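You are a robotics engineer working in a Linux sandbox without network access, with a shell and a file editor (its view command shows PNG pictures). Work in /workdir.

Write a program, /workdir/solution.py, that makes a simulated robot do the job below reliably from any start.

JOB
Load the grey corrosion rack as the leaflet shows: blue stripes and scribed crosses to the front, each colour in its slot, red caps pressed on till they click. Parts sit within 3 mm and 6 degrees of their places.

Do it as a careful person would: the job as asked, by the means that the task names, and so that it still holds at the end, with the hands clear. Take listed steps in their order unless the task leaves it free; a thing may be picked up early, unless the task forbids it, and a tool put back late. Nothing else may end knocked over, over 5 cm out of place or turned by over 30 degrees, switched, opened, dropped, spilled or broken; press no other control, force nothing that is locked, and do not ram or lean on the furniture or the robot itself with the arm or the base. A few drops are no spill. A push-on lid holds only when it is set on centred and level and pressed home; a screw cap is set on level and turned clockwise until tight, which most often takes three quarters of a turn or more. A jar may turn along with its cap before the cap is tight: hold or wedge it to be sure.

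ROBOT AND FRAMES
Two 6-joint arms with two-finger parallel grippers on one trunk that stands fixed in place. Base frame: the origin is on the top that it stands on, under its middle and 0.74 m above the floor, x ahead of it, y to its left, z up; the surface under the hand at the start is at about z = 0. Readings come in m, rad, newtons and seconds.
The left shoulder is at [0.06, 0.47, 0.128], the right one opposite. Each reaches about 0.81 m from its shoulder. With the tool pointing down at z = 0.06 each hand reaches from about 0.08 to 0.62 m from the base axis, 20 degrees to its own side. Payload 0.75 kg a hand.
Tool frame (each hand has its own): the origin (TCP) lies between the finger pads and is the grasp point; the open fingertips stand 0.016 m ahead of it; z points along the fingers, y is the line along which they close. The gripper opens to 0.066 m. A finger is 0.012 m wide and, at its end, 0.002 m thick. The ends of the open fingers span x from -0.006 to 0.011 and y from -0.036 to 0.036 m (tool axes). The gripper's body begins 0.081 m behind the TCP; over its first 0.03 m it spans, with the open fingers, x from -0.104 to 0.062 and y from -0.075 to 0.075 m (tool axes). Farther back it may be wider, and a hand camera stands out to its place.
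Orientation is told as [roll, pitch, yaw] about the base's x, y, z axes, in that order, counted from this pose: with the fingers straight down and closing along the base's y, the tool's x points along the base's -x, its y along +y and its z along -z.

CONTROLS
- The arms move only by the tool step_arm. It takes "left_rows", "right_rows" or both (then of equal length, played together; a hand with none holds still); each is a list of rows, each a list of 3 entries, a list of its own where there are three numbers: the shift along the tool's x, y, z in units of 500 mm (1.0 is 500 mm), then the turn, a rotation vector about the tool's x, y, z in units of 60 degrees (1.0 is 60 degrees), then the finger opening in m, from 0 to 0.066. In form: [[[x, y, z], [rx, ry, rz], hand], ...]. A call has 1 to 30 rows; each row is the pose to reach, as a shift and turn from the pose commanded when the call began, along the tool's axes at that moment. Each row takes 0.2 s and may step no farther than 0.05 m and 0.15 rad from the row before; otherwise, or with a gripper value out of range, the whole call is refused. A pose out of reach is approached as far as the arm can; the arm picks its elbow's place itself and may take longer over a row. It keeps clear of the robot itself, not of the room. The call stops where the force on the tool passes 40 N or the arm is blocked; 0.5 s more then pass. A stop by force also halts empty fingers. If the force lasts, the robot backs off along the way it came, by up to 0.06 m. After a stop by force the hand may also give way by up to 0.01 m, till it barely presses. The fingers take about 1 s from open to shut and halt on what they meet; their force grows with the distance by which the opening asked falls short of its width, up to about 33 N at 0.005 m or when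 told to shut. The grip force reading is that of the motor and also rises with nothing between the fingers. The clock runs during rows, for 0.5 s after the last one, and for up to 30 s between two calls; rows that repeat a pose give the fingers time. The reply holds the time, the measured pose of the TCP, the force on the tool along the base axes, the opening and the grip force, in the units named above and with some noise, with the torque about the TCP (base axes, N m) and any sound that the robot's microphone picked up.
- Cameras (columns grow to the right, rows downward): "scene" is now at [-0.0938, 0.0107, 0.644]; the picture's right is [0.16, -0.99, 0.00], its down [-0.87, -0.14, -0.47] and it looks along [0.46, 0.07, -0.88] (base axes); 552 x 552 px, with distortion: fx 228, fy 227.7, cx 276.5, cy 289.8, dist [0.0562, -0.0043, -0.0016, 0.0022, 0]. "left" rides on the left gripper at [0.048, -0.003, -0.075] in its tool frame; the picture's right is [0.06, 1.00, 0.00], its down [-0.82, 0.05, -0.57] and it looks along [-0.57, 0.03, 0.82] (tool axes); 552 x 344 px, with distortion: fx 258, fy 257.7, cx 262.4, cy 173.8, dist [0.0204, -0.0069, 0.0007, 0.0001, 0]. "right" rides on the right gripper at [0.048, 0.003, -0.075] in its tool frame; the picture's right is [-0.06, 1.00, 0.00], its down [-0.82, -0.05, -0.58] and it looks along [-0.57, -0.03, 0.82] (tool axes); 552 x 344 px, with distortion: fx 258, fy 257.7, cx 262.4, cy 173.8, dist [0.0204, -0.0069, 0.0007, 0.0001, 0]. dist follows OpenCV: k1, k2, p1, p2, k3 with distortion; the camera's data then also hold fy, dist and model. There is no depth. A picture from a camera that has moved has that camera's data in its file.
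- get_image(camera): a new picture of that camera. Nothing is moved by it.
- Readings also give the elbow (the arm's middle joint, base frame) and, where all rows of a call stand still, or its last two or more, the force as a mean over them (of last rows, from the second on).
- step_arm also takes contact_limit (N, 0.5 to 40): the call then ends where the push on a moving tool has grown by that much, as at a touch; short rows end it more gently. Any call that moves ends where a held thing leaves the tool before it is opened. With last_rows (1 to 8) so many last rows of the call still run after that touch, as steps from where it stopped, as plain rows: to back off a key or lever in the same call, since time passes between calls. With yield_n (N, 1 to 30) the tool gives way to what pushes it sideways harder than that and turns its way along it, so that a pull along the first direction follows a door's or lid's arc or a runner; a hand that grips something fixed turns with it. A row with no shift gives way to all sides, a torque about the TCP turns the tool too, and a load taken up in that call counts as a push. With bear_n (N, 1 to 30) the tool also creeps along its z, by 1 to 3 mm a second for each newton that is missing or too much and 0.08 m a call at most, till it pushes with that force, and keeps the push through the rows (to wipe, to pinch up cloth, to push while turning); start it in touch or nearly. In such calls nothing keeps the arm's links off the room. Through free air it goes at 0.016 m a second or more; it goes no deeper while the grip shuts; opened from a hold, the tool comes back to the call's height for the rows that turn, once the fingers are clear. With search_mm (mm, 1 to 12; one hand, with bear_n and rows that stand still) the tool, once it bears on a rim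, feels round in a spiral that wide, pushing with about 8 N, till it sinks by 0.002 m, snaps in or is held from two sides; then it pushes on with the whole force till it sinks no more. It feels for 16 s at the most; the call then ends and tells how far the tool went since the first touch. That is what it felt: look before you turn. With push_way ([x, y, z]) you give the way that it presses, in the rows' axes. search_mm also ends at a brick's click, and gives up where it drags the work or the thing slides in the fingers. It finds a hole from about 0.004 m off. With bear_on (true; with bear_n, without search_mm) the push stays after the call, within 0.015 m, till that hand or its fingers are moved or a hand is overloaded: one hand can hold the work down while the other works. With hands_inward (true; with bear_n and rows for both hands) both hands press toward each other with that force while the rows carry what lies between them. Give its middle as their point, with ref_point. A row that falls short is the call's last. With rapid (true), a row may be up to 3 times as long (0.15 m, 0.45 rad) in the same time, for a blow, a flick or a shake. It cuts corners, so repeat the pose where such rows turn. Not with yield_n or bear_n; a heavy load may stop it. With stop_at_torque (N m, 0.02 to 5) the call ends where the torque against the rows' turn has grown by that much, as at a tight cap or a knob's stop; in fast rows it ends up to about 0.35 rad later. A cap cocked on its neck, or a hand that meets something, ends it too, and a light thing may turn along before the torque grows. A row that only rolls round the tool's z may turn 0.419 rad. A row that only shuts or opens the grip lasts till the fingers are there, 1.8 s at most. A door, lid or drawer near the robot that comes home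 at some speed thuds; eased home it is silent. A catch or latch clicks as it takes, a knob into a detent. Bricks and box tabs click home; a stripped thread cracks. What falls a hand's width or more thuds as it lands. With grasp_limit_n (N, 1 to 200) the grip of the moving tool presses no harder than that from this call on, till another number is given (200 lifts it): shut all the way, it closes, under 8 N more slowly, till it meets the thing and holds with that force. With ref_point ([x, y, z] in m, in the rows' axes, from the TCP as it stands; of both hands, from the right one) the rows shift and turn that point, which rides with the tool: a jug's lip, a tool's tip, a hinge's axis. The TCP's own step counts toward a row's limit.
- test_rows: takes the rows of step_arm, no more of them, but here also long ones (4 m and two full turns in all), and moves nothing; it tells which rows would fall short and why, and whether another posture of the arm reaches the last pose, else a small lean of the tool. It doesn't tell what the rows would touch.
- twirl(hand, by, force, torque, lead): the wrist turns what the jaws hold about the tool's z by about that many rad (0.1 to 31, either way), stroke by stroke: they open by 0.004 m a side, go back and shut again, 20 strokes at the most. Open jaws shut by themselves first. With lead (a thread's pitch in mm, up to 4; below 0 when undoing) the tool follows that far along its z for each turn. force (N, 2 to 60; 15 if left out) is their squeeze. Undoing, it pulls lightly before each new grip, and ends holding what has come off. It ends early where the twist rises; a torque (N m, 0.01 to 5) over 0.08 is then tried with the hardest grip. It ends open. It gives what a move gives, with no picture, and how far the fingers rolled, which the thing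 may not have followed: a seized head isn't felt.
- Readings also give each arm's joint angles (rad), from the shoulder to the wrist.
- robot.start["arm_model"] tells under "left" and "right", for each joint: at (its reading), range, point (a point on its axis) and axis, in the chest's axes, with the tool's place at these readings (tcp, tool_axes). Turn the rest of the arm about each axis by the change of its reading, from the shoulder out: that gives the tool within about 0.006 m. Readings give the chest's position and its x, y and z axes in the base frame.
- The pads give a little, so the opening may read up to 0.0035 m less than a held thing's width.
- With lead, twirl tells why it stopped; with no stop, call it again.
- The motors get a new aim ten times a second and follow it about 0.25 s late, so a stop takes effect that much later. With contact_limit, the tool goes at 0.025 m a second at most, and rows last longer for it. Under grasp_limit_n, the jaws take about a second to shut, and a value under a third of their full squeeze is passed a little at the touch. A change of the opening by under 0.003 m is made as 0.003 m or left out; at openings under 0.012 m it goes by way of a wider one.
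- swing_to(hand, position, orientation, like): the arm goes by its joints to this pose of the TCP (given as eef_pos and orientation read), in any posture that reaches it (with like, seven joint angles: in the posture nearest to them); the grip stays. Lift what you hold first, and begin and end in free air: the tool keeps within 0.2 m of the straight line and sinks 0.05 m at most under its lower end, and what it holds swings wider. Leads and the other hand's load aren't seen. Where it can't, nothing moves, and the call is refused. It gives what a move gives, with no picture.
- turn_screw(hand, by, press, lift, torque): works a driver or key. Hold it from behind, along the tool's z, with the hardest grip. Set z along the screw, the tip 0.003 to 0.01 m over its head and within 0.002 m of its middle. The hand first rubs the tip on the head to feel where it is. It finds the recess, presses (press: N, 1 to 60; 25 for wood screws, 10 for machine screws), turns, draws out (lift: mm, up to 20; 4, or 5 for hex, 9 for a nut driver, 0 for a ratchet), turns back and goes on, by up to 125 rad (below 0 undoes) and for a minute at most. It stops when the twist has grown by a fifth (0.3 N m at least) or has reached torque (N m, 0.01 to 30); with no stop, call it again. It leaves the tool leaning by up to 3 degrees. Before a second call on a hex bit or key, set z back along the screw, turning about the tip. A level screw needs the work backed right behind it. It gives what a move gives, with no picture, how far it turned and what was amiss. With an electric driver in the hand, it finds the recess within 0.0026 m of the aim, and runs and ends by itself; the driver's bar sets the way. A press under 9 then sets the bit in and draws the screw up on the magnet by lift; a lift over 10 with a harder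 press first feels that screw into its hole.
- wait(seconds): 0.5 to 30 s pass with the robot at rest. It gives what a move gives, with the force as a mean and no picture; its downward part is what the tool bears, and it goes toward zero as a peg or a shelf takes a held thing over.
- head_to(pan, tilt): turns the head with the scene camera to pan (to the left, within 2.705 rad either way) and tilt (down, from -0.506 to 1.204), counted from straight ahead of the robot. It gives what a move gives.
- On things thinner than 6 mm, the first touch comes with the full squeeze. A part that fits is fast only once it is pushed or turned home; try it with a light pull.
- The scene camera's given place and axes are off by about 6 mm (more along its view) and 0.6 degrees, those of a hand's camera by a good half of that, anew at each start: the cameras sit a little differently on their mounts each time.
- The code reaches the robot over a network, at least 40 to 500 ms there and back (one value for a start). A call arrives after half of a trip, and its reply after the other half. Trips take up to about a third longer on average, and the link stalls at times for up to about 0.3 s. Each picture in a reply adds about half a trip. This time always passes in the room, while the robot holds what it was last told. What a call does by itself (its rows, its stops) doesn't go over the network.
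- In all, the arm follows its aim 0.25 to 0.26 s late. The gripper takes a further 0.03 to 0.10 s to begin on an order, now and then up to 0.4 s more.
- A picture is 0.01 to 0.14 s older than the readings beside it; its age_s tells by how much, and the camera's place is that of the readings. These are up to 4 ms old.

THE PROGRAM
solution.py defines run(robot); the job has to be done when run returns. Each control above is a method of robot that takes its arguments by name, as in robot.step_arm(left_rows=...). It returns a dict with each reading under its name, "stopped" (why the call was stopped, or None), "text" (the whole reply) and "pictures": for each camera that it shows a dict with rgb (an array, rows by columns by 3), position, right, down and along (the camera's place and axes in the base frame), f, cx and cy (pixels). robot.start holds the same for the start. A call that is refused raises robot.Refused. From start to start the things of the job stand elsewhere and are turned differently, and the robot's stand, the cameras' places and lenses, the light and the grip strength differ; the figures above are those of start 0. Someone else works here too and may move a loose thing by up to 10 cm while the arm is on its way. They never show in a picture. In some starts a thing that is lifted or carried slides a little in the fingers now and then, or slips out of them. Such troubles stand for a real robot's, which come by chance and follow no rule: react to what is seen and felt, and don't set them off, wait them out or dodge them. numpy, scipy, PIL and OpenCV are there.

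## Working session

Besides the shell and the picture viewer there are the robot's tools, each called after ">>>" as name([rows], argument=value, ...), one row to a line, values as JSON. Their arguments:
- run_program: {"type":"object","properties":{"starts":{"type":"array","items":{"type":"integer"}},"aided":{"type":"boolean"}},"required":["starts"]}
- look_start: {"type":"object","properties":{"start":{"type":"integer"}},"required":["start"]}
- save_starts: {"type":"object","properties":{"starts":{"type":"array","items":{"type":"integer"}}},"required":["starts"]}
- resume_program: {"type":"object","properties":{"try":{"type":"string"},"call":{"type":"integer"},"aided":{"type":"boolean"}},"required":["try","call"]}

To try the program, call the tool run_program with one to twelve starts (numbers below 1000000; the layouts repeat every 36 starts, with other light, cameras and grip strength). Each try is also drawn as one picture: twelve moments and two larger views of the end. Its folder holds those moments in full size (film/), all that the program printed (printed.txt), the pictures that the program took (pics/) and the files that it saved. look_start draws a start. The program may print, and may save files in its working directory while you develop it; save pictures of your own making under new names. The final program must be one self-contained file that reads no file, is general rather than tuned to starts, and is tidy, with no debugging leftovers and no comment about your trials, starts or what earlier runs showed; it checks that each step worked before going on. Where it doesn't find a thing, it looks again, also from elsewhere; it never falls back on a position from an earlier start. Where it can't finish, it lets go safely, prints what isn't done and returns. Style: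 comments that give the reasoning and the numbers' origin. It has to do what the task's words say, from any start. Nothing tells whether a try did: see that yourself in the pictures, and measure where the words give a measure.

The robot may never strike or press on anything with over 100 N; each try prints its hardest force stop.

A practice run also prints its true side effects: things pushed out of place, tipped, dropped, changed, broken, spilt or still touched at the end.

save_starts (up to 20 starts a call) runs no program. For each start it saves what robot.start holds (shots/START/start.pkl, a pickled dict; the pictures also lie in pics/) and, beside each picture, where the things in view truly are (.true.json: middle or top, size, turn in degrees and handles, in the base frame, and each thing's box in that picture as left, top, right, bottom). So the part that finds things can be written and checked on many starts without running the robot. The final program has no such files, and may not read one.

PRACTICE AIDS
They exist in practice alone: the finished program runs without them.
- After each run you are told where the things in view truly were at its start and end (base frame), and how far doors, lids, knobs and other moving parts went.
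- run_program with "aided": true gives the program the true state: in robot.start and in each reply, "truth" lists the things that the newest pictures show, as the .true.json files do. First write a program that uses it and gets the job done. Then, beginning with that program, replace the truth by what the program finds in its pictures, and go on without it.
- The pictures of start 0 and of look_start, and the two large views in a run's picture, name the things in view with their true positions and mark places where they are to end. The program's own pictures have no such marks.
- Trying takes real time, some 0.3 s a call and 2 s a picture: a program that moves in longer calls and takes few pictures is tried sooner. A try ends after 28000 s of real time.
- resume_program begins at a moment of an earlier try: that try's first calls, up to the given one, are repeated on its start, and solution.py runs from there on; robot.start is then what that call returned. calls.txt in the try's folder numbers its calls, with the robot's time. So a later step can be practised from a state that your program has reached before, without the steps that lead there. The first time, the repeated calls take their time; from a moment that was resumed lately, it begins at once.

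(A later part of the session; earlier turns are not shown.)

```bash
cd /workdir && cat src/p8_job.py
```

```text
from p7_bench import *


# ----------------------------------------------------------------------------------------------
# Handling one part
# ----------------------------------------------------------------------------------------------

def feet(thing):
    """The points of a held thing that have to meet their place, in the tool frame."""
    half = {BAR: PEG_Y, PANEL: 25}.get(thing.kind, 0) * MM
    return apply(thing.local, [(0, half, 0), (0, -half, 0)])


def overturned(thing):
    return thing.kind is BAR and (abs(thing.T[2, 0]) > 0.5 or thing.T[2, 2] < 0)


def clasped(thing, tool, gap):
    """Does the thing touch the fingers' inner faces at this opening, without sticking in them?"""
    faces = np.array([(x, side * inner, z) for side in (1, -1) for z in range(-20, 17, 2)
                      for low, high, inner in [[np.interp(z, FINGER[::-1, 0], c) for c in FINGER[::-1, 1:4].T]]
                      for x in np.linspace(low, high, 6)]) * MM
    faces[:, 1] += np.repeat((1, -1), len(faces) // 2) * (gap + 0.7 * MM) / 2
    least = thing.shape.distance(apply(inv(thing.T) @ tool, faces)).reshape(2, -1).min(1)
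    return abs(least.mean()) < 1.3 * MM


class Fitter(Bench):

    # ---- taking ------------------------------------------------------------------------------

    def pick(self, plan):
        arm, thing, grasp, station = plan.arm, plan.thing, plan.grasp, plan.pick
        tool = lambda: thing.T @ station.place.local @ inv(grasp.local)
        back, planned = at(z=-APPROACH), tool()
        arm.fingers(grasp.opening)
        self.travel(arm, arm.solve(tool() @ back, station.q))
        view = self.view(arm)
        self.update(view)
        if not self.look_again(view, thing):
            self.lose(thing)
            raise Trouble(f"the {thing} is not where it was")
        if exceeds(difference(planned, tool()), 6, 15):
            raise Trouble(f"the {thing} lies otherwise than it seemed")
        arm.line(tool() @ at(z=-0.03), step=0.02, rest=False)
        if not arm.settle(tool(), [(0, 0, 0.008)], 1.0 * MM, 1.8 * MM):
            arm.line(arm.T @ back)
            self.lose(thing)
            raise Trouble(f"the fingers met something on their way to the {thing}")
        if thing.kind is PANEL and not thing.seat:
            # A panel that lies flat is only 2 mm high, so the fingertips have to rest on the top.
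            arm.line(shifted(tool(), -UP * (4 * MM + 3 * arm.give())), 2 * MM)
        arm.fingers(0.0, grasp_limit_n=grasp.grip.force)
        if not arm.grips(grasp.grip.width * MM):
            found = arm.gap
            arm.fingers(grasp.opening)
            arm.line(arm.T @ back)
            self.lose(thing)
            raise Trouble(f"the fingers closed to {found / MM:.0f} mm on the {thing}")
        # The pads centre the thing between them and turn it flat against them.
        local = inv(arm.T) @ thing.T @ station.place.local
        off = difference(STANDING, local @ inv(grasp.local)) * (1, 0, 1, 0, 1, 0)
        out = way_out(thing.T, station.place.depth) * (station.place.depth + SLIDE[thing.kind])
        thing.put(arm.T @ nudged(STANDING, off) @ grasp.local, arm)
        arm.held, arm.grasp, arm.load = thing, grasp, MASS.get(thing.kind, 0.0)
        arm.tied, arm.stops = STANDING, 0
        arm.line(shifted(arm.T, out), step=0.008, rest=False)

    def look_again(self, view, thing):
        """Measure a thing just before it is taken."""
        if thing.kind is PANEL and thing.seat:
            # The panel is seen edge on from here, so what holds it tells more.
            held = self.confirm([view], self.stand if thing.carrier is self.stand else self.rack, 12 * MM)
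            return self.in_seat([view], thing) > FOUND - 0.2 * bool(held)
        if thing.kind is CAP and not thing.seat:
            recognise(view, thing, self.things, view.project(thing.middle)[0], 10 * MM)
        if not self.confirm([view], thing, 10 * MM):
            return False
        fit([view], [thing], self.things, at(*thing.middle), spread((3, 3, 0.7), (0.3, 0.3, 5)), (2, 1.5))
        return True

    def show(self, arm):
        """A panel that lay on its cross may have been taken by the wrong end, which its back does
        not tell. So its front is held up to the other hand's camera."""
        thing, other, side = arm.held, self.other(arm), SIDE[arm.hand]
        self.park(other)
        room, centred = self.room(arm), at(*-thing.shape.middle) @ inv(thing.local)
        found = [q for yaw, spin in product((40, 70, 100), range(0, 360, 45)) for q in arm.solutions(
            at(0.36, 0.1 * side, 0.25, side * yaw * DEG) @ pose(rot_x(spin * DEG)) @ centred) if room.free(arm, q)]
        self.travel(arm, min(found, key=strain, default=arm.q))
        self.face(other, apply(thing.T, thing.shape.corners), (0.22, 0.28), 25, [heading(thing.T[:3, 0])])
        views, held = self.views([other]), thing.T
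        if self.confirm(views, thing, 15 * MM):
            seen = thing.T
            orient(views, thing, self.things)
            thing.T = held @ inv(seen) @ thing.T
        if not np.allclose(thing.T, held):
            raise Trouble(f"the {thing} was taken by the wrong end")

    def in_seat(self, views, thing):
        """Measure how a seated thing stands, within the play that its seat leaves it."""
        shift, turn = {BAR: (0.4, 0.15), PANEL: (1.0, (0.7, 2, 0.7))}.get(thing.kind, (0.4, (1, 1, 0.01)))
        home = thing.T
        return fit(views, [thing], self.things, home @ at(z=thing.seat.home.depth / 2), spread(shift, turn), expected=home)[0]

    # ---- putting -----------------------------------------------------------------------------

    def tie(self, views, base):
        """Correct the cameras on this thing, or on what carries it; returns the first one's change."""
        own = views[0].T
        while base and base.carrier:
            base = base.carrier
        if base:
            if not (self.confirm(views, base, 0) or self.confirm(views, base, 0.03)):
                self.lose(base)
                raise Trouble(f"the {base} is not where it was")
            for view in views:
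                self.align(view, base, spread(0.7, 0.15))
        return views[0].T @ inv(own)

    def stereo(self, arm, seat):
        """Pictures from the working hand and the watching one."""
        views = self.views([arm, self.other(arm)])
        return views, self.tie(views, seat.carrier)

    def measure_held(self, arm, seat, way=(), caution=0.07):
        """Find the seat and the held thing anew. The thing may have slid or swung between the pads,
        or been pushed back by one of these steps, but that has to fit better by `caution`.
        Returns whether it has."""
        views, correction = self.stereo(arm, seat)
        carrier = seat.carrier
        if carrier and carrier.kind in (ROD, TUBE) and self.in_seat(views, carrier) < FOUND - 0.2:
            if max(showing(view, carrier, self.things) for view in views) == 1:
                self.verify(carrier, views)
        thing, frame = arm.held, correction @ arm.T
        expected, pads = frame @ inv(arm.tied) @ thing.local, frame @ at(PAD_MIDDLE_X, 0, 8 * MM)
        # The hand's own camera sees much of the thing in front of the fingers.
        views[0].free = np.ones_like(views[0].free)
        views[0].limbs += [Thing(FINGERS[side], frame @ at(y=side * (arm.gap / 2 + 1.5 * MM))) for side in FINGERS]

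        def weigh(T):
            thing.T, far = T, exceeds(difference(expected, T), 6, 8)
            share = fit(views, [thing], self.things, frame, spread((3, 0.6, 3), (0.7, 4, 0.7)),
                        expected=T if far else expected)[0]
            moved = exceeds(difference(expected, thing.T), 4, 5)
            return share - caution * moved - 0.3 * (not clasped(thing, frame, arm.gap)), moved, thing.T

        down, results = frame[2, 1] * frame[:3, 1] - UP, [(FOUND - 0.1, False, expected), weigh(expected)]
        steps = [*np.outer(np.arange(0, SLIDE[thing.kind], 15 * MM), down), *way]
        for swings in ([0], [-25, 25], [-50, 50, -75, 75]):
            for swing, step in product(swings, steps):
                thing.T = pads @ pose(rot_y(swing * DEG)) @ inv(pads) @ shifted(expected, step)
                results += map(weigh, sweep(views, thing, self.things, pads))
            score, moved, thing.T = max(results, key=lambda result: result[0])
            if score > FOUND:
                break

        arm.tied = inv(arm.T) @ frame
        return moved

    def slot_entry(self, arm, T):
        """A slot is only 2 mm longer than a panel. So the panel is canted and dips one corner in,
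        well inside the slot's end, then slides till that corner bears on the end; levelled from
        there, the other corner cannot miss. T: the panel's pose with its foot in the slot's mouth.
        Returns the tool's poses on this way, if there is room for them."""
        room, local, ways = Room(self.obstacles()), arm.held.local, []
        for end in (1, -1):
            corner = at(y=end * 25 * MM)
            poses = [T @ at(0, -end * inward * MM, height * MM) @ corner @ pose(rot_x(-end * 6 * DEG))
                     @ inv(corner) @ inv(local) for inward, height in ((3, 5.5), (3, -3), (-2.5, -5.5))]
            found = [q for tool in poses[1:] for q in arm.solutions(tool, 0.05) if np.abs(q - arm.q).max() < 0.7]
            if len(found) == 2 and strain(found[1]) < np.inf:
                spare = min(room.spare(arm, q, arm.gap, 5 * MM) for q in found)
                ways += [(strain(found[1]) - spare / (2 * MM), poses)] * bool(spare > 0)
        return min(ways, key=lambda way: way[0], default=(0, []))[1]

    def insert(self, arm, seat, place):
        """Lower the held thing into the seat. Whether it went in shows in how far it sank."""
        thing, depth = arm.held, place.depth

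        def goal(height, aside=(0, 0, 0)):
            T = seat.pose(place.local)
            return shifted(T, way_out(T, depth) * height + aside) @ inv(thing.local)

        def height():
            T = seat.pose(place.local)
            return max((apply(arm.T, feet(thing)) - T[:3, 3]) @ way_out(T, depth))

        planned, on_pegs = goal(0), thing.kind is BAR and depth
        tolerance = {FUNNEL: 1.2, CAP: 0.5}.get(thing.kind, 0.7) * MM if depth else 2 * MM
        # Aiming 9 mm into the mouth presses with about 10 N if the thing sits on the rim instead.
        probe = max(depth - 9 * MM, -2 * MM)
        entered = depth - 3.8 * MM if depth else 3 * MM
        back = way_out(seat.pose(place.local), depth)
        pushed = [back * step for step in np.arange(depth, 10 * MM, -18 * MM)]
        asides = [(0, 0), (0, 0), (0, 1), (0, -1), (1, 0), (-1, 0)]
        for attempt, aside in enumerate(np.c_[asides, np.zeros(len(asides))] * 1.3 * MM):
            self.measure_held(arm, seat, caution=0.02 if attempt % 2 else 0.07)
            if exceeds(difference(planned, goal(0)), 8, 7):
                raise Trouble(f"the {thing} has slid in the fingers")
            middle, gap = feet(thing).mean(0), arm.gap
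            entry = thing.kind is PANEL and depth and self.slot_entry(arm, goal(depth, aside) @ thing.local)
            above, *dips = entry or [goal(depth + 5.5 * MM, aside)]
            if arm.settle(above, feet(thing), tolerance, 2.5 * MM):
                for T in dips + [goal(probe, aside)]:
                    arm.line(T, 3 * MM, middle)
            if on_pegs:
                # One end may have gone down alone while the bar swung between the pads.
                self.measure_held(arm, seat)
            if height() < entered and abs(arm.gap - gap) < 1.5 * MM:
                if probe > 0:
                    arm.line(goal(0, aside), 5 * MM, middle)
                # A thing that binds when it is well in slides home as it is let go. One that sat
                # on the rim may have been pushed up between the pads instead of going in.
                if on_pegs or height() < max(3 * MM, 0.25 * depth, depth - 14 * MM) and (
                        not self.measure_held(arm, seat, pushed)
                        or not exceeds(difference(seat.pose(place.local), thing.T), 3.5, 10)):
                    return
            if on_pegs:
                self.unpeg(arm, goal(depth + 10 * MM))
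            else:
                arm.line(shifted(arm.T, back * (depth + 10 * MM - min(height(), depth))), 5 * MM)
        raise Trouble(f"the {thing} does not go into its seat")

    def unpeg(self, arm, level):
        """Lift a bar off its pegs and level it meanwhile. A tilted bar binds on its peg and would
        lift the rack, so one that does not follow is to be let go. With a free bar the hand trails
        by up to 9 mm too, but the force reads under 7 N."""
        for T in (nudged(arm.T, difference(arm.T, level) / 2), level):
            arm.line(T, 4 * MM)
            if arm.T[2, 3] < T[2, 3] - 6.5 * MM and arm.reply[f"{arm.hand}_ft_force"][2] < -9:
                arm.stops = CAUGHT
                raise Trouble("the bar binds on a peg")

    def let_go(self, arm, seat, place):
        thing = arm.held
        arm.relax()
        arm.fingers(arm.grasp.opening)
        arm.held, arm.load = None, 0.0
        if place.depth:
            thing.put(seat.pose(place.local if seat in self.sources else None), seat.carrier, seat)
        else:
            thing.put(seat.pose(place.local), seat.carrier)
        thing.doubt = 0.5 * MM if place.depth else 3 * MM
        if overturned(thing):
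            # It stands on an edge. Drawn back level, the upper finger tips it over the right way.
            self.drop(thing)
            arm.line(shifted(arm.T, -20 * MM * unit(arm.T[:3, 2] * (1, 1, 0))), 5 * MM, rest=False)
        arm.line(arm.T @ at(z=-APPROACH), rest=False)

    def watch(self, arm, points, busy, ways):
        """The other hand looks on from the side, which the working hand's camera cannot do."""
        other = self.other(arm)
        other.watching = self.face(other, points, (0.25, 0.31), 35, ways, busy, stay=1.5)
        if not other.watching:
            self.park(other)

    def carry_out(self, plan):
        arm, thing, seat, place = plan.arm, plan.thing, plan.seat, plan.put.place
        T = seat.pose(place.local)
        # To be seen: the seat's mouth, and the lower half of the part as it hovers above that.
        mouth = shifted(T, way_out(T, place.depth) * place.depth)
        width, above = thing.shape.corners[:, 1].max(), SLIDE[thing.kind]
        heights = 0.008, above, above + thing.shape.middle[2]
        sights = apply(mouth, list(product((-0.01, 0.01), (-width, width), heights)))
        busy = [q for station in (plan.pick, plan.put) if station for q in ladder(arm, station.q)[::-3]]
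        across = heading(arm.true_pose(plan.put.q)[:3, 1])
        ways = [heading(T[:3, 0])] if plan.grasp.grip is GRIPS[PANEL][0] else [across, across + np.pi]
        face_down = bool(plan.pick) and thing.kind is PANEL and thing.T[2, 0] > 0.7
        if not face_down:
            self.watch(arm, sights, busy + [plan.put.q], ways)
        if plan.pick:
            self.pick(plan)
        if face_down:
            self.show(arm)
        if place.depth:
            thing.haunts[seat] = place.local if seat in self.sources else seat.home.local
        T = seat.pose(place.local)
        hover = shifted(T, way_out(T, place.depth) * (place.depth + above)) @ inv(thing.local)
        self.travel(arm, arm.solve(hover, plan.put.q))
        if not self.other(arm).watching:
            self.watch(arm, sights, [plan.put.q], ways)
        arm.clicked = False
        self.insert(arm, seat, place)
        released = thing.T
        self.let_go(arm, seat, place)
        released, thing.clicked = inv(thing.T) @ released, arm.clicked
        if place.depth:
            self.verify(thing, self.stereo(arm, seat)[0], released)

    def sits(self, views, thing, guesses):
        """Measure a thing in its seat, starting from each of these poses relative to its home.
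        Returns the share of edges found, and whether it is askew."""
        home, results = thing.T, []
        turn = {BAR: (1, 0.5, 1), PANEL: (3, 4, 2)}.get(thing.kind, (4, 4, 0.01))
        for guess in guesses:
            thing.T = start = home @ guess
            share = fit(views, [thing], self.things, start @ at(z=thing.seat.home.depth), spread(2.5, turn))[0]
            if thing.kind in VIVID and max(coverage(view, thing, self.things) for view in views) < 0.25:
                share = 0.0
            T, thing.T = thing.T, home
            results.append((share - 0.08 * thing.off_home(T), thing.off_home(T)))
        return max(results)

    def verify(self, thing, views, released=STANDING):
        """See that a thing is home in its seat. In doubt, look again from other sides, and make
        out from all these pictures how it lies."""
        closer, seen = self.close_views(thing), []
        while views[0]:
            share, askew = self.sits(views, thing, [STANDING, released])
            if thing.kind is PANEL:
                askew |= np.nansum([crossed(view, thing, self.things) for view in views]) < 0
            if share > FOUND + 0.05 and not askew:
                return
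            views = [next(closer, None)]
            if views[0]:
                self.tie(views, thing.carrier)
                seen += views
        if seen and max(showing(view, thing, self.things) for view in seen) > 0.7:
            seat, thing.last_seen = thing.seat, thing.middle
            thing.haunts[seat] = thing.local
            if self.make_out(seen, thing, thing.middle) < FOUND - 0.1:
                thing.put(NOWHERE)
                self.drop(thing)
            if thing.seat is not seat or thing.askew:
                raise Trouble(f"the {thing} is not home in its seat")

    # ---- pressing a cap home -----------------------------------------------------------------

    def press(self, cap):
        """Push on the cap with the shut fingertips till it clicks. The hand slants along its own
        arm's plane, since the wrist gives way sideways far more than in that plane."""
        top = lambda: apply(cap.T, (0, 0, 21 * MM))
        options = []
        for arm, tilt in product(self.arms, range(0, 60, 5)):
            R = tool_pose(top(), heading(top() - shoulder(arm.hand)), tilt * DEG)[:3, :3]
            tip = np.array([PAD_MIDDLE_X + min(tilt, 5) * MM, 0, FINGERTIP_Z])
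            options += [(strain(q) + (tilt / 20) ** 2, arm, R, tip, q)
                        for q in arm.solutions(pose(R, top() + UP * 0.022 - R @ tip))]
        if not options:
            raise Trouble("no hand reaches the cap")
        _, arm, R, tip, q = min(options, key=lambda option: option[0])
        sights = top() + np.array(list(product((-0.012, 0.012), (-0.012, 0.012), (-0.02, 0))))
        self.watch(arm, sights, ladder(arm, q)[::-3] + [q], heading(R[:, 1]) + np.array([0, np.pi]))
        self.travel(arm, q)
        self.in_seat(self.stereo(arm, cap.seat)[0], cap.carrier)
        arm.fingers(0.0, grasp_limit_n=200)
        arm.settle(pose(R, top() + UP * 4 * MM - R @ tip), [tip], 1.0 * MM, 2.5 * MM)
        arm.line(pose(R, top() - UP * 2 * MM - R @ tip), 3 * MM, tip)
        # The springs of the joints give the force: their aims lead by torque over stiffness.
        touch, spot, arm.clicked = arm.q, apply(arm.T, tip), False
        J = jacobian(arm.hand, touch)
        J[:3] += np.cross(J[3:].T, R @ tip).T
        rest, drift, last = touch - arm.lag(touch)[0], np.zeros(6), arm.aim
        for force in (10, 16, 22, 26, 29, 32):
            aim = rest + J[:3].T @ (-force * UP) / STIFFNESS - drift
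            try:
                arm.send(list(np.linspace(last, aim, 4)[1:]))
            finally:
                cap.clicked = arm.clicked       # the click counts even if the push ends in a stop
            if cap.clicked:
                break
            drift += np.linalg.lstsq(J, np.r_[(apply(arm.T, tip) - spot) * (1, 1, 0), vector_of(arm.T[:3, :3] @ R.T)], rcond=None)[0]
            last = aim
        arm.send(list(np.linspace(arm.aim, rest, 4)[1:]))
        arm.line(shifted(arm.T, UP * 0.022), rest=False)
        cap.clicked = arm.clicked
        if not cap.clicked:
            raise Trouble("the cap did not click")

    # ---- shoving a part to where it can be taken ---------------------------------------------

    def shove(self, thing, arm, q, step):
        """Lower the shut fingertips beside the thing and sweep them along this step."""
        start = arm.true_pose(q)
        thing.shoved.append(step)
        arm.fingers(0.0, grasp_limit_n=200)
        self.travel(arm, arm.solve(start @ at(z=-APPROACH), q))
        arm.line(start @ at(z=-0.02), step=0.02, rest=False)
        arm.settle(start, [(0, 0, FINGERTIP_Z)], 1.5 * MM, 1.5 * MM)
        if lies_flat(thing):
            arm.wipe(step)      # it is too low to be pushed, so the fingertips drag it
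        else:
            arm.line(shifted(start, step), 4 * MM)
        arm.line(shifted(arm.T, -6 * MM * unit(step)) @ at(z=-APPROACH), rest=False)
        thing.T, thing.doubt = shifted(thing.T, step - SHOVE_GAP * unit(step)), 1.5 * SCENE_DOUBT
```

```bash
cd /workdir && cat src/p9_job.py
```

```text
from p8_job import *


# ----------------------------------------------------------------------------------------------
# The job
# ----------------------------------------------------------------------------------------------

# The leaflet's steps 7 and 8, from the left as the robot sees it.
ROWS = {"rear": ("yellow", "green", "black", "red"), "front": ("black", "red", "yellow", "green")}
ATTEMPTS = 20           # moves and recoveries for one seat before it is given up


class Job(Fitter):
    def __init__(self, robot):
        super().__init__(robot)
        self.seats, self.attempts = {}, Counter()

    def carries(self, thing):
        return any(other.carrier is thing for other in self.things)

    def done(self, seat):
        thing = self.occupant(seat)
        return (bool(thing) and thing.colour == seat.colour and not thing.askew
                and (thing.clicked or thing.kind is not CAP))

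    def steps(self):
        """The leaflet's steps with their seats, as far as these are there yet. A step begins at the
        seat farthest from the parts, so that the nearer ones can serve as relays."""
        def kept(carrier, name, make):
            return self.seats.setdefault((carrier, name), make)

        def far_first(seats, supply):
            return sorted(seats, key=lambda seat: -np.linalg.norm(seat.pose()[:2, 3] - supply.middle[:2]))

        def on(seats, make):
            return [kept(thing, "top", make(thing)) for thing in map(self.occupant, seats) if thing]

        rack = self.rack
        rods = far_first(kept(rack, "rods", [socket(ROD, rack, xy, RACK_TOP, 48.7) for xy in ROD_SEATS]), self.tray)
        tubes = far_first(kept(rack, "tubes", [socket(TUBE, rack, xy, RACK_TOP, 50.8) for xy in TUBE_SEATS]), self.tray)
        bars = kept(rack, "bars", [socket(BAR, rack, (x, 0), RACK_TOP, 51.8) for x in (REAR_BAR_X, FRONT_BAR_X)])
        steps = {"rods": rods, "caps": on(rods, cap_seat), "tubes": tubes,
                 "funnels": on(tubes, funnel_seat), "bars": bars}
        for (row, colours), bar in zip(ROWS.items(), map(self.occupant, bars)):
            slots = kept(bar, row, [slot(bar, *place) for place in zip(SLOT_Y, colours)]) if bar else []
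            steps[f"panels of the {row} row"] = far_first(slots, self.stand)
        return steps

    def all_seats(self):
        return [seat for step in self.steps().values() for seat in step]

    # ---- deciding ----------------------------------------------------------------------------

    def spots(self, thing):
        """Free places on the rack and the table where the thing can rest, the nearest first."""
        kind, room = thing.kind, Room([t for t in self.obstacles() if t is not thing], -1.0)
        # A rod stands too unsteadily, and a panel is hard to take up again once it lies flat.
        rests = kind.rests[kind is ROD:] if kind is not PANEL or isinstance(thing.carrier, Arm) else []
        found, clear = [], 0.014
        if overturned(thing):
            # Stood on an edge, a bar falls onto its base or top if it leans by under 54 degrees,
            # and else onto a side. The hand clears the table at up to 57 degrees.
            rolls = (123, -123) if thing.T[2, 2] < -0.7 else [-40 * np.sign(thing.T[2, 0])]
            rests, clear = [rolled(roll) for roll in rolls], 0.03
        for x, y in product(np.arange(0.16, 0.55, 0.04), np.arange(-0.4, 0.41, 0.04)):
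            carrier, level = support(self.things, np.array([x, y, 0]))
            for rest, yaw in product(rests, range(0, 360, 45)):
                if yaw == 0 or not kind.turned or rest[2, 2] < 0.9:
                    T = at(x, y, level, yaw * DEG) @ at(*-apply(rest, kind.shape.middle)[:2]) @ rest
                    if room.gap(apply(T, kind.skin) + UP * 0.02 * bool(carrier), clear + MM) > clear and (
                            not carrier or support(self.things, T[:3, 3] + (T[:3, 3] - (x, y, 0)))[0] is carrier):
                        cost = np.hypot(*(self.rack.middle - (x, y, 0))[:2]) + 0.3 * np.hypot(*(thing.middle - (x, y, 0))[:2])
                        found.append((cost + 0.1 * (rest[2, 2] < 0.9), Seat(kind, carrier, inv(carrier.T) @ T if carrier else T, 0)))
        # Mixing the order a little gives a wide choice of places and turns among the first ones.
        costs = [cost for cost, _ in found] + np.random.default_rng(len(thing.failures)).uniform(0, 0.25, len(found))
        return [found[k][1] for k in np.argsort(costs)[:200]]

    def relays(self, thing, later=(), loose=True):
        """Places where the thing can wait for another grasp or the other hand."""
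        yield from (seat for seat in (*later, *self.sources) if seat.kind is thing.kind and not self.occupant(seat))
        yield from self.spots(thing) if loose else []

    def choose(self, seat, earlier, later):
        """The next move towards filling the seat."""
        free = [t for t in self.all(seat.kind) if t.seat not in earlier and not self.carries(t)]
        if seat.kind in (CAP, FUNNEL):
            # Pulled off again, a cap or a funnel takes its rod or tube along.
            free, later = [t for t in free if t.seat not in later], []
        free = [t for t in free if t.colour in (seat.colour, "panel")]
        free = [t for t in free if t.seat is seat] or [t for t in free if not t.astray] or free
        for thing in [self.rack] + [self.stand] * (seat.kind in (BAR, PANEL)) + free:
            if thing.doubt > 2 * MM and not isinstance(thing.carrier, Arm) and not self.inspect(thing):
                self.lose(thing)
                raise Trouble(f"the {thing} is not where it was")
        free = [t for t in free if t.colour == seat.colour]
        held = [arm.held for arm in self.arms if arm.held]
        options = [Moves(self.arms, thing, self.obstacles()) for thing in held or free if thing in free]
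        best, limit = None, HARDEST
        for moves in options:
            undoing = DETOUR * (moves.thing.seat in later and self.done(moves.thing.seat))
            plan = moves.plan(seat, limit - undoing)
            if plan:
                best, limit = plan, plan.cost + undoing
        limit = limit if best else 2 * HARDEST
        for moves in options if limit > EASY else ():
            patience = 30       # how many more places are tried once one has been found to work
            for relay in self.relays(moves.thing, later, limit > AWKWARD) if moves.can_take() else ():
                first = moves.plan(relay, limit - DETOUR)
                second = first and moves.plan(seat, limit - DETOUR - first.cost, relay)
                if second:
                    best, limit = first, first.cost + second.cost + DETOUR
                patience -= bool(best)
                if limit < EASY + DETOUR and best.seat is not seat or not patience:
                    break
        if held:
            return best or self.plan_aside(held[0], later)
        return best or self.plan_clearing(free)

    def plan_aside(self, thing, later=(), away_from=None):
        """A move that gets the thing out of the hand, or out of the way of another; or None."""
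        moves, relays = Moves(self.arms, thing, self.obstacles()), list(self.relays(thing, later))
        if away_from:
            relays = [relay for relay in relays if relay.carrier is not self.rack
                      and np.linalg.norm(relay.pose()[:2, 3] - away_from.middle[:2]) > 0.11]
        plans = (moves.plan(relay, limit) for limit in (EASY, AWKWARD, HARDEST) for relay in relays)
        return next(filter(None, plans), None) if moves.can_take() else None

    def plan_clearing(self, things):
        """A move that takes away a part which keeps the hands from one of these things; or None."""
        loose = [t for t in self.things if t.kind in GRIPS and (not t.seat or t.seat in self.sources)]
        for thing in things:
            for other in sorted(loose, key=lambda t: np.linalg.norm(t.middle - thing.middle)):
                if other is not thing and np.linalg.norm(other.middle - thing.middle) < other.shape.radius + 0.12:
                    rest = [t for t in self.obstacles() if t is not other]
                    plan = Moves(self.arms, thing, rest).can_take() and self.plan_aside(other, away_from=thing)
                    if plan:
                        return plan
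        return None

    # ---- doing -------------------------------------------------------------------------------

    def advance(self, seat, earlier, later):
        thing = self.occupant(seat)
        if thing and thing.kind is CAP and not thing.askew:
            return self.press(thing)
        if thing and thing.colour != seat.colour and not any(arm.held for arm in self.arms):
            plan = self.plan_aside(thing)
        else:
            plan = self.choose(seat, earlier, later)
        if not plan:
            full = [arm for arm in self.arms if arm.held]
            return self.set_down(full[0]) if full else self.loosen(seat)
        try:
            self.carry_out(plan)
        except Trouble:
            plan.thing.failures.append((plan.arm, plan.grasp.local, plan.seat))
            raise

    def loosen(self, seat):
        """No hand can bring any part to this seat, so right a loose one or push it to a better place."""
        loose = [t for t in self.all(seat.kind) if t.colour == seat.colour and not t.seat and not t.astray]
        for thing in loose:
            plan = overturned(thing) and self.plan_aside(thing)
            if plan:
                return self.carry_out(plan)
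            # Short shoves come first, and those in a direction that has not been tried yet.
            options = [(cost + 30 * np.linalg.norm(step) + 2 * sum(angle(step, s) < 0.3 for s in thing.shoved), arm, q, step)
                       for cost, arm, q, step in shoves(self.arms, thing, self.obstacles())]
            if options:
                return self.shove(thing, *min(options, key=lambda option: option[0])[1:])
        # It may have been made out wrongly.
        for thing in self.all(seat.kind):
            if thing.colour == seat.colour and (thing in loose or thing.askew):
                self.drop(thing)
        raise Trouble(f"no hand can bring a {seat.kind.name} to its seat")

    def recover(self):
        """After a mishap: take stock of the hands, and find whatever has gone astray."""
        stopped = self.anchor_arms()
        for arm in self.arms:
            if arm.held:
                arm.fingers(arm.grasp.opening if arm.stops >= CAUGHT else 0.0)
                if arm.stops >= CAUGHT or arm.gap < arm.grasp.grip.width * MM / 4:
                    self.drop(arm.held)
                    arm.held, arm.load = None, 0.0
        if self.lost or stopped:
            self.relocate()

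    def review(self):
        """Look over the rack from both sides, in case something was knocked after it went in."""
        corners = apply(self.rack.T, np.array(list(product((-0.08, 0.08), (-0.12, 0.12), [0.09]))))
        self.park()
        for arm in self.arms:
            self.face(arm, corners, (0.3, 0.36), 45, [yaw_of(self.rack.T) - 0.5 * SIDE[arm.hand]])
        views = self.views(self.arms)
        self.tie(views, self.rack)
        # A part that carries others is hidden by them, but is in its place if they are.
        for thing in map(self.occupant, filter(self.done, self.all_seats())):
            if not self.carries(thing):
                self.verify(thing, views)

    def load(self):
        """Work at the first seat that is not done yet, till none is left and a last look agrees."""
        mishap = False
        while True:
            seats = self.all_seats()
            pending = [seat for seat in seats if not self.done(seat) and self.attempts[seat] < ATTEMPTS]
            seat = pending[0] if pending else None
            self.attempts[seat] += 1
            if self.attempts[seat] > ATTEMPTS:
                raise Trouble("the last look over the rack did not succeed")
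            try:
                if mishap or self.lost:
                    self.recover()
                    mishap = False
                elif seat:
                    k = seats.index(seat)
                    self.advance(seat, seats[:k], [s for s in seats[k + 1:] if s.kind is seat.kind])
                else:
                    return self.review()
            except Trouble as trouble:
                print(f"Trying again, as {trouble}.")
                mishap = True

    def begin(self):
        """Survey the bench; if that fails, once more with the head held otherwise."""
        for tilt in (1.0, 1.1, 0.9):
            try:
                return self.survey(tilt)
            except Trouble as trouble:
                print(f"Looking again, as {trouble}.")
        raise Trouble("the bench could not be surveyed")

    def set_down(self, arm):
        """Lower the held thing onto the nearest free spot of the table: just as it hangs, or else
        with the fingers straight down."""
        thing, room, here = arm.held, self.room(arm), arm.T[:3, 3]
        steps = sorted(product(np.arange(-0.3, 0.31, 0.05), repeat=2), key=np.linalg.norm)
        for tool, (x, y) in product((arm.T, tool_pose(here, heading(here - shoulder(arm.hand)))), steps):
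            lowest = min(apply(tool @ thing.local, thing.shape.corners)[:, 2].min(), here[2] - 0.02)
            T = shifted(tool, (x, y, 1 * MM - lowest))
            for q in arm.solutions(shifted(T, UP * (SLIDE[thing.kind] + 5 * MM))):
                if on_table(T[:3, 3]) and room.free(arm, q) and route(arm, q, room):
                    self.travel(arm, q)
                    arm.line(T, 5 * MM)
                    return self.let_go(arm, Seat(thing.kind, None, thing.T, 0), Place(thing.T, 0.0))
        raise Trouble(f"there is no free spot for the {thing}")

    def leave(self):
        """Put down whatever is still held, and take the hands away."""
        for arm in self.arms:
            for attempt in range(3):
                try:
                    self.anchor_arms()
                    if arm.held:
                        plan = attempt == 0 and self.plan_aside(arm.held)
                        self.carry_out(plan) if plan else self.set_down(arm)
                    self.park(arm)
                    break
                except Trouble as trouble:
                    print(f"While leaving, {trouble}.")

    def report(self):
        if not self.things or not self.sources:
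            return print("Not done: the whole job.")
        undone = [name for name, seats in self.steps().items() if len(seats) < 2 or not all(map(self.done, seats))]
        print("Not done: " + ", ".join(undone) + "." if undone else "The rack is loaded.")


def run(robot):
    job = Job(robot)
    try:
        job.begin()
        job.load()
    except Trouble as trouble:
        print(f"Giving up, as {trouble}.")
    job.leave()
    job.report()
```

```bash
cd /workdir && cat src/p6_plan.py
```

```text
from p5_find import *


# ----------------------------------------------------------------------------------------------
# Planning: grasps, postures and ways that keep clear of everything
# ----------------------------------------------------------------------------------------------

# Least room kept round the fingers and round the rest of the arm in slow, straight moves, and
# round everything on the way between places. The arm follows a straight line to about 1.5 mm.
FINGER_ROOM, BODY_ROOM, TRAVEL_ROOM = 1.5 * MM, 4 * MM, 18 * MM
APPROACH = 0.06         # the open hand comes and goes this far along its own axis

CEILING = 0.36          # high enough to carry anything over the loaded rack
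CAMERA = np.array([0.048, 0, -0.0745])
SIGHT = np.array([-np.sin(20 * DEG), 0, np.cos(20 * DEG)])     # the fingers hide least this way

SHOVE_GAP = 0.014       # the fingertips come down this far beside a thing that they are to push

# A comfortable plan costs 0 to 4. One that is not easy is compared with going by way of another
# seat, an awkward one also with setting the part down in between; the second move is a detour.
EASY, AWKWARD, HARDEST, DETOUR = 5.0, 10.0, 18.0, 3.0

# A way to hold a kind: its width there, the squeeze (N), the points of it that may lie between the
# pads (y, z), how far beyond the TCP, the room on each side of it for the open fingers, the hand's
# slant against its axis, the headings of that slant and the hand's spins (degrees), a cost, and
# the pose of the part for which all this is told. Earlier choices are preferred.
Grip = namedtuple("Grip", "width force points depths plays slants headings spins cost rest",
                  defaults=[range(0, 91, 15), [0], [0, 180], 0.0, STANDING])
GRIPS = {
    ROD: [Grip(12, 25, [(0, 64), (0, 52)], [4, 12], [9, 4]),
          Grip(12, 25, [(0, 75), (0, 34), (0, 14)], [12], [9, 3], [90, 75], cost=4)],      # by an end
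    CAP: [Grip(15, 16, [(0, 11), (0, 6)], [7, 10, 13], [7, 3.5]),
          Grip(20, 12, [(0, 10)], [11, 13], [6, 3], [90], spins=[90, -90], cost=4)],       # by its ends
    TUBE: [Grip(24, 20, [(0, 80), (0, 60)], [4, 8], [9, 4]),
           Grip(24, 20, [(0, 92), (0, 40), (0, 15)], [10], [9, 3], [90, 75], cost=4)],     # by an end
    FUNNEL: [Grip(54, 12, [(0, 67)], [2, 9], [6], range(0, 76, 15)),
             Grip(8, 15, [(0, 23)], [9, 12], [8, 4], [75, 90, 105], cost=4)],              # by its spout
    BAR: [Grip(32, 33, [(0, 13), (30, 13), (-30, 13)], [6, 10, 13], [9, 4], [0, 10, 20, 30, 40, 48], [90, -90]),
          *(Grip(22, 33, [(0, 21), (30, 21), (-30, 21)], [8, 11], [7, 4], [0, 20, 40], [90, -90], rest=rolled(roll))
            for roll in (90, -90)),                                                        # fallen on its side
          Grip(32, 33, [(0, 11)], [19], [2.5], [0, 20], [90, -90], rest=rolled(180))],     # or on its top
    PANEL: [Grip(2, 33, [(0, 62), (12, 62), (-12, 62)], [4, 10], [13, 7], range(0, 51, 10), [90, -90]),
            Grip(50, 25, [(0, 62), (0, 52)], [12, 17], [7, 4], [90, 75, 60], [0, 180], cost=5)],   # by its edges
}

# Masses (kg), from how far the arm sinks under them; the other parts are too light to matter.
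MASS = {ROD: 0.03, TUBE: 0.02, BAR: 0.17, PANEL: 0.02}

# How far a part can slide down between the pads and still be held: from the fingertips to its top.
SLIDE = {ROD: 0.044, TUBE: 0.034, CAP: 0.022, FUNNEL: 0.022, BAR: 0.022, PANEL: 0.026}

Grasp = namedtuple("Grasp", "cost local opening grip")      # local: the thing in the tool frame
Station = namedtuple("Station", "cost q place")             # where the fingers close or open
Plan = namedtuple("Plan", "cost arm thing grasp pick seat put")


class Room:
    """The things as obstacles, as they stand at this moment. Their heights are not in doubt."""

    def __init__(self, things, floor=0.0):
        self.things, self.floor = things, floor
        self.backs = [inv(thing.T) for thing in things]
        corners = [apply(thing.T, thing.shape.corners) for thing in things]
        self.low = np.array([c.min(0) - thing.doubt for c, thing in zip(corners, things)])
        self.high = np.array([c.max(0) + thing.doubt * (1 - UP) for c, thing in zip(corners, things)])

    def gap(self, points, most):
        """The least distance of the points from anything, if under `most`."""
        least = min(most, points[:, 2].min() - self.floor)
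        low, high = self.low - most, self.high + most
        for k in np.flatnonzero(((low < points.max(0)) & (high > points.min(0))).all(1)):
            near, thing = points[((points > low[k]) & (points < high[k])).all(1)], self.things[k]
            if len(near):
                raised = near + UP * min(thing.doubt, 2 * MM)
                beside = thing.shape.distance(apply(self.backs[k], raised)) - thing.doubt
                least = min(least, np.maximum(beside, near[:, 2] - self.high[k, 2]).min())
        return least

    def spare(self, arm, q, opening, most, held=None, least=0.0):
        """How much more than the least room the arm has at q; below 0 if too little. The figure is
        exact only between `least` and `most`."""
        parts = arm_parts(arm, q, opening)[:4]
        if held:
            parts.append((held.kind, parts[2][1] @ held.local))
        for (kind, T), room in zip(parts, (FINGER_ROOM, FINGER_ROOM, BODY_ROOM, BODY_ROOM, 0)):
            most = self.gap(apply(T, kind.skin), most + room) - room
            if most < least:
                break
        return most

    def free(self, arm, q):
        """Is there room to travel, also for a held thing that has slid down unnoticed?"""
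        if arm.held:
            slid = apply(arm.true_pose(q) @ arm.held.local, arm.held.kind.skin) - UP * SLIDE[arm.held.kind]
            if self.gap(slid, 2 * MM) < 1 * MM:
                return False
        return self.spare(arm, q, arm.gap, TRAVEL_ROOM, arm.held) > TRAVEL_ROOM - 1e-6

    def allows(self, arm, a, b):
        """Is the straight way in joint space free? It is tried about every 4 cm."""
        count = int(np.abs(b - a) @ (0.6, 0.6, 0.45, 0.2, 0.25, 0.15) / 0.04) + 3
        return all(self.free(arm, q) for q in np.linspace(a, b, count)[1:-1])

    def hidden(self, points, eye):
        return np.any([thing.shape.hides(apply(back, points), apply(back, eye))
                       for thing, back in zip(self.things, self.backs)], 0)


def strain(q):
    """Cost of a posture: a stretched or folded elbow and a straight wrist make fine moves hard."""
    if q[2] < 0.55 or abs(q[4]) < 0.2:
        return np.inf
    over = np.array([(1.0 - q[2]) / 0.3, (q[2] - 2.6) / 0.15, (0.45 - abs(q[4])) / 0.15,
                     (q[4] - 2.0) / 0.15]).clip(0)
    return over @ over + 0.15 * q[3] ** 2 + 0.05 * q[5] ** 2 + 1.0 * (q[4] < 0)


def step_up(arm, q, drift=(0, 0, 0)):
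    """The posture one rung above q, drawn in where the arm would be stretched, or None."""
    T = shifted(arm.true_pose(q), UP * 0.025 + drift)
    wrist = apply(T, (0, 0, -WRIST_TO_TCP)) - shoulder(arm.hand)
    beyond = np.hypot(*wrist[:2]) - np.sqrt(max(0.592 ** 2 - wrist[2] ** 2, 0))
    T = shifted(T, -np.clip(beyond, 0, 0.03) * unit(wrist * (1, 1, 0)))
    return next((n for n in arm.solutions(T, 0.03) if np.abs(n - q).max() < 0.5 and abs(n[4]) > 0.12), None)


def ladder(arm, q, room=None):
    """Postures that lead up from q, edging away from what is in the way. They may start in a
    tight place, but do not make it tighter."""
    spare = lambda n: room.spare(arm, n, arm.gap, TRAVEL_ROOM, arm.held, -np.inf) if room else TRAVEL_ROOM
    rungs, spares = [q], [spare(q)]
    while arm.true_pose(rungs[-1])[2, 3] < CEILING:
        options = []
        for drift in [np.zeros(3)] + [rot_z(a * DEG)[:, 0] * 0.02 for a in range(0, 360, 45)]:
            n = step_up(arm, rungs[-1], drift)
            if n is not None:
                options.append((min(spare(n), spare((n + rungs[-1]) / 2) + 4 * MM) - 0.1 * np.linalg.norm(drift), n))
                if not drift.any() and options[0][0] >= min(TRAVEL_ROOM - 1e-6, spares[-1] - 0.5 * MM):
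                    break
        if not options or max(o[0] for o in options) < min(spares[0], 2 * MM) - 3 * MM:
            break
        rungs.append(max(options, key=lambda option: option[0])[1])
        spares.append(spare(rungs[-1]))
    return rungs


def crossing(arm, start, goal, room):
    """Postures that lead up from the start, across as low as is free, and down to the goal. An
    empty hand crosses above the loose parts if it can, in case one of them has been moved."""
    ladders = [ladder(arm, q, room) for q in (start, goal)]
    above = copy(room)
    for above.floor in [room.floor] if arm.held else [max(room.floor, 0.07), room.floor]:
        ends = [[rungs[:k + 1] for k, q in enumerate(rungs) if above.free(arm, q)] for rungs in ladders]
        for up, down in sorted(product(*ends), key=lambda pair: len(pair[0]) + len(pair[1])):
            if above.allows(arm, up[-1], down[-1]):
                return up[1:] + down[::-1]
    return None


def escapes(arm, room):
    """Short straight moves that give a hand in a tight place more room, as postures."""
    for way in (-arm.T[:3, 2], unit(UP - arm.T[:3, 2]), UP, unit(shoulder(arm.hand) + UP * 0.3 - arm.T[:3, 3])):
        path = [arm.q]
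        for distance in (0.01, 0.02, 0.035, 0.05, 0.07):
            path += [q for q in arm.solutions(shifted(arm.T, way * distance), 0.03)
                     if np.abs(q - path[-1]).max() < 0.5][:1]
        now, *spare = [room.spare(arm, q, arm.gap, TRAVEL_ROOM, arm.held, -np.inf) for q in path]
        if len(spare) == 5 and min(spare) > min(now, 0) - 1 * MM and spare[-1] > now:
            yield path[1:]


def route(arm, goal, room):
    """A free way to the goal; if need be, the hand turns at a place high before its shoulder."""
    corners = crossing(arm, arm.q, goal, room)
    for turn in (0.4, -0.2, 0.9):
        if corners is None:
            way = -turn * SIDE[arm.hand]
            via = arm.solutions(tool_pose(apply(at(*shoulder(arm.hand), way), (0.3, 0, 0.22)), way, 0.6))[0]
            first = crossing(arm, arm.q, np.r_[via[:5], arm.q[5]], room)
            second = first and crossing(arm, np.r_[via[:5], goal[5]], goal, room)
            if second and room.allows(arm, first[-1], np.r_[via[:5], goal[5]]):
                corners = first + [np.r_[via[:5], goal[5]]] + second
    return corners


def parked(arm):
    """A posture out of the scene camera's view of the things, and above them all."""
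    return arm.solutions(tool_pose((0.25, 0.55 * SIDE[arm.hand], 0.28)))[0]


def blind(points):
    """Which points (tool frame) are outside the hand camera's picture or behind the open fingers."""
    x, y, z = (points - CAMERA).T
    down, aside = np.arctan2(-x, z), np.arctan2(np.abs(y), np.hypot(x, z))
    return (down < 3 * DEG) | (aside > 42 * DEG) | (down > 22 * DEG) & (aside > 15 * DEG)


def viewpoints(arm, point, distances, tilts, spins=(0,)):
    """Postures from which the hand's camera looks at the point, each with the camera's place."""
    ahead = heading(point - shoulder(arm.hand))
    for distance, tilt, turn, spin in product(distances, tilts, range(-180, 180, 30), spins):
        R = tool_pose(point, ahead + turn * DEG, tilt * DEG, spin * DEG)[:3, :3]
        eye = point - distance * R @ SIGHT
        for q in arm.solutions(pose(R, eye - R @ CAMERA)):
            if strain(q) < 2 and q[4] > 0 and abs(q[3]) < 1.6:
                yield q, eye


def grasps(thing):
    """All ways to hold the thing, with a cost for slant and for the later choices."""
    found = []
    for grip in GRIPS[thing.kind]:
        numbered = map(enumerate, (grip.points, grip.depths, grip.plays))
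        for ((a, (y, z)), (b, depth), (c, play)), slant, spin in product(product(*numbered), grip.slants, grip.spins):
            cost = grip.cost + ((slant - grip.slants[0]) / 40) ** 2 + 0.4 * (spin * slant > 0)
            for way in grip.headings[:1 + (slant > 0)]:
                tool = tool_pose((0, y * MM, z * MM), way * DEG, slant * DEG, spin * DEG)
                local = at(PAD_MIDDLE_X, 0, depth * MM) @ inv(tool) @ grip.rest
                if thing.shape.distance(apply(inv(local), HAND.skin)).min() > BODY_ROOM:
                    found.append(Grasp(cost + 1.5 * (a > 0) + 0.4 * b + c, local, (grip.width + 2 * play) * MM, grip))
    return sorted(found, key=lambda grasp: grasp.cost)


def turns(kind, base, place):
    """The place, with a round thing turned in all ways that leave the fingers closing level."""
    if not kind.turned:
        return [place]
    upright = abs((base @ place.local)[2, 2]) > 0.9
    return [place._replace(local=place.local @ at(yaw=a * DEG)) for a in range(0, 360, 15 if upright else 180)]


def way_out(T, depth):
    """The direction in which a thing at T comes free."""
    return T[:3, 2] if depth else UP


def stations(arm, grasp, base, places):
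    found, back = [], inv(grasp.local)
    for place in places:
        tool = base @ place.local @ back
        if tool[2, 2] < 0.1:
            found += [Station(strain(q) + place.cost, q, place) for q in arm.solutions(tool)]
    return sorted((s for s in found if s.cost < np.inf), key=lambda s: s.cost)


def tightness(arm, grasp, seat, station, room):
    """Cost for the lack of room at a station and on the straight ways into and out of it."""
    T = seat.pose(station.place.local)
    tool, spare = T @ inv(grasp.local), 8 * MM
    if seat.kind is PANEL and not station.place.depth:
        tool = shifted(tool, UP * 2 * MM)       # round a flat panel, the fingertips may touch the top
    out = way_out(T, station.place.depth) * (station.place.depth + SLIDE[seat.kind])
    for step, shares in ((-APPROACH * tool[:3, 2], (0, 0.15, 0.35, 0.65, 1)), (out, (0.3, 0.65, 1))):
        q = station.q
        for share in shares:
            found = [n for n in arm.solutions(shifted(tool, share * step), 0.05)
                     if np.abs(n - q).max() < 0.6 and n[2] > 0.45 and abs(n[4]) > 0.15]
            if not found:
                return np.inf
            q = found[0]
            spare = room.spare(arm, q, grasp.opening, spare)
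            if spare < 0:
                return np.inf
    return 2.5 * (1 - spare / (8 * MM)) ** 2


def lies_flat(thing):
    return thing.kind is PANEL and abs(thing.T[2, 0]) > 0.99


def shoves(arms, thing, obstacles):
    """Ways to push a loose thing to where a hand can take it: arm, posture beside it, and step."""
    others = [t for t in obstacles if t is not thing]
    room, skin = Room(others), apply(thing.T, thing.kind.skin) + UP * 5 * MM
    for length, way in product((0.03, 0.06, 0.09), [rot_z(a * DEG)[:, 0] for a in range(0, 360, 30)]):
        if min(room.gap(skin + way * s, 2 * MM) for s in np.linspace(0.005, length, 8)) < min(room.gap(skin, 2 * MM), 1.9 * MM):
            continue
        behind = thing.middle - way * np.arange(0, 0.2, MM)[:, None]
        tip = behind[np.argmax(thing.shape.distance(apply(inv(thing.T), behind)) > SHOVE_GAP)]
        if lies_flat(thing):
            tip = thing.middle + way * 0.01
        tip[2], step, options = skin[:, 2].min() + 2 * MM, way * (length + SHOVE_GAP), []
        for arm, tilt in product(arms, range(-24, 50, 8)):
            tool = tool_pose(tip, heading(tip - shoulder(arm.hand)), tilt * DEG) @ at(-PAD_MIDDLE_X, 0, -FINGERTIP_Z)
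            path = [tool @ at(z=-APPROACH), tool, shifted(tool, step / 2), shifted(tool, step)]
            path = [q for T in path for q in arm.solutions(T)[:1] if strain(q) < np.inf]
            if len(path) == 4 and min(room.spare(arm, q, 0.0, MM) for q in path) > 0:
                options.append((strain(path[1]) + (tilt / 20) ** 2, arm, path[1], step))
        if options and Moves(arms, Thing(thing.kind, shifted(thing.T, way * length)), others).can_take(EASY):
            yield min(options, key=lambda option: option[0])


class Moves:
    """Plans for moving one thing. What is found out for a grasp at one seat serves for all plans."""

    def __init__(self, arms, thing, obstacles):
        self.thing, self.room = thing, Room([t for t in obstacles if t is not thing])
        self.here = Seat(thing.kind, thing, STANDING, thing.seat.home.depth / MM if thing.seat else 0)
        self.choices = list(product(grasps(thing), arms))
        self.in_hand = [(arm.grasp._replace(cost=0.0, local=thing.local), arm) for arm in arms if arm.held is thing]
        self.reached, self.best = {}, {}

    def reach(self, grasp, arm, seat, taking):
        """The postures for taking the thing from the seat or putting it there, room apart."""
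        key = id(grasp), arm, seat, taking
        if key not in self.reached:
            base = seat.pose(STANDING)
            places = [p for place in ([seat.home] if taking else seat.entries) for p in turns(seat.kind, base, place)]
            self.reached[key] = stations(arm, grasp, base, places)
        return self.reached[key]

    def station(self, grasp, arm, seat, taking):
        """The cheapest of these postures with the room counted in, or None."""
        key = id(grasp), arm, seat, taking
        if key not in self.best:
            best = Station(HARDEST, None, None)
            for station in self.reach(grasp, arm, seat, taking):
                if station.cost < best.cost:
                    cost = station.cost + tightness(arm, grasp, seat, station, self.room)
                    best = station._replace(cost=cost) if cost < best.cost else best
            self.best[key] = best if best.place else None
        return self.best[key]

    def can_take(self, limit=np.inf):
        found = (self.station(*choice, self.here, True) for choice in self.choices)
        return bool(self.in_hand) or any(station and station.cost < limit for station in found)

    def plan(self, seat, limit, source=None):
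        """The cheapest way under `limit` to bring the thing to the seat, or None. It is taken from
        the seat `source` if that is given, else from where it is, which may be in a hand."""
        held, best = self.in_hand and not source, None
        ends = [(seat, False)] if held else [(seat, False), (source, True)] if source else [(self.here, True), (seat, False)]
        for grasp, arm in self.in_hand if held else self.choices:
            cost = grasp.cost + sum(4.0 if s is seat else 1.5 for a, local, s in self.thing.failures
                                    if a is arm and np.allclose(local, grasp.local, atol=0.05))
            if cost >= limit or not all(self.reach(grasp, arm, *end) for end in ends):
                continue
            if cost + sum(self.reach(grasp, arm, *end)[0].cost for end in ends) < limit and all(
                    self.station(grasp, arm, *end) for end in ends):
                chosen = {end[1]: self.station(grasp, arm, *end) for end in ends}
                cost += sum(station.cost for station in chosen.values())
                if cost < limit:
                    best, limit = Plan(cost, arm, self.thing, grasp, chosen.get(True), seat, chosen[False]), cost
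        return best
```

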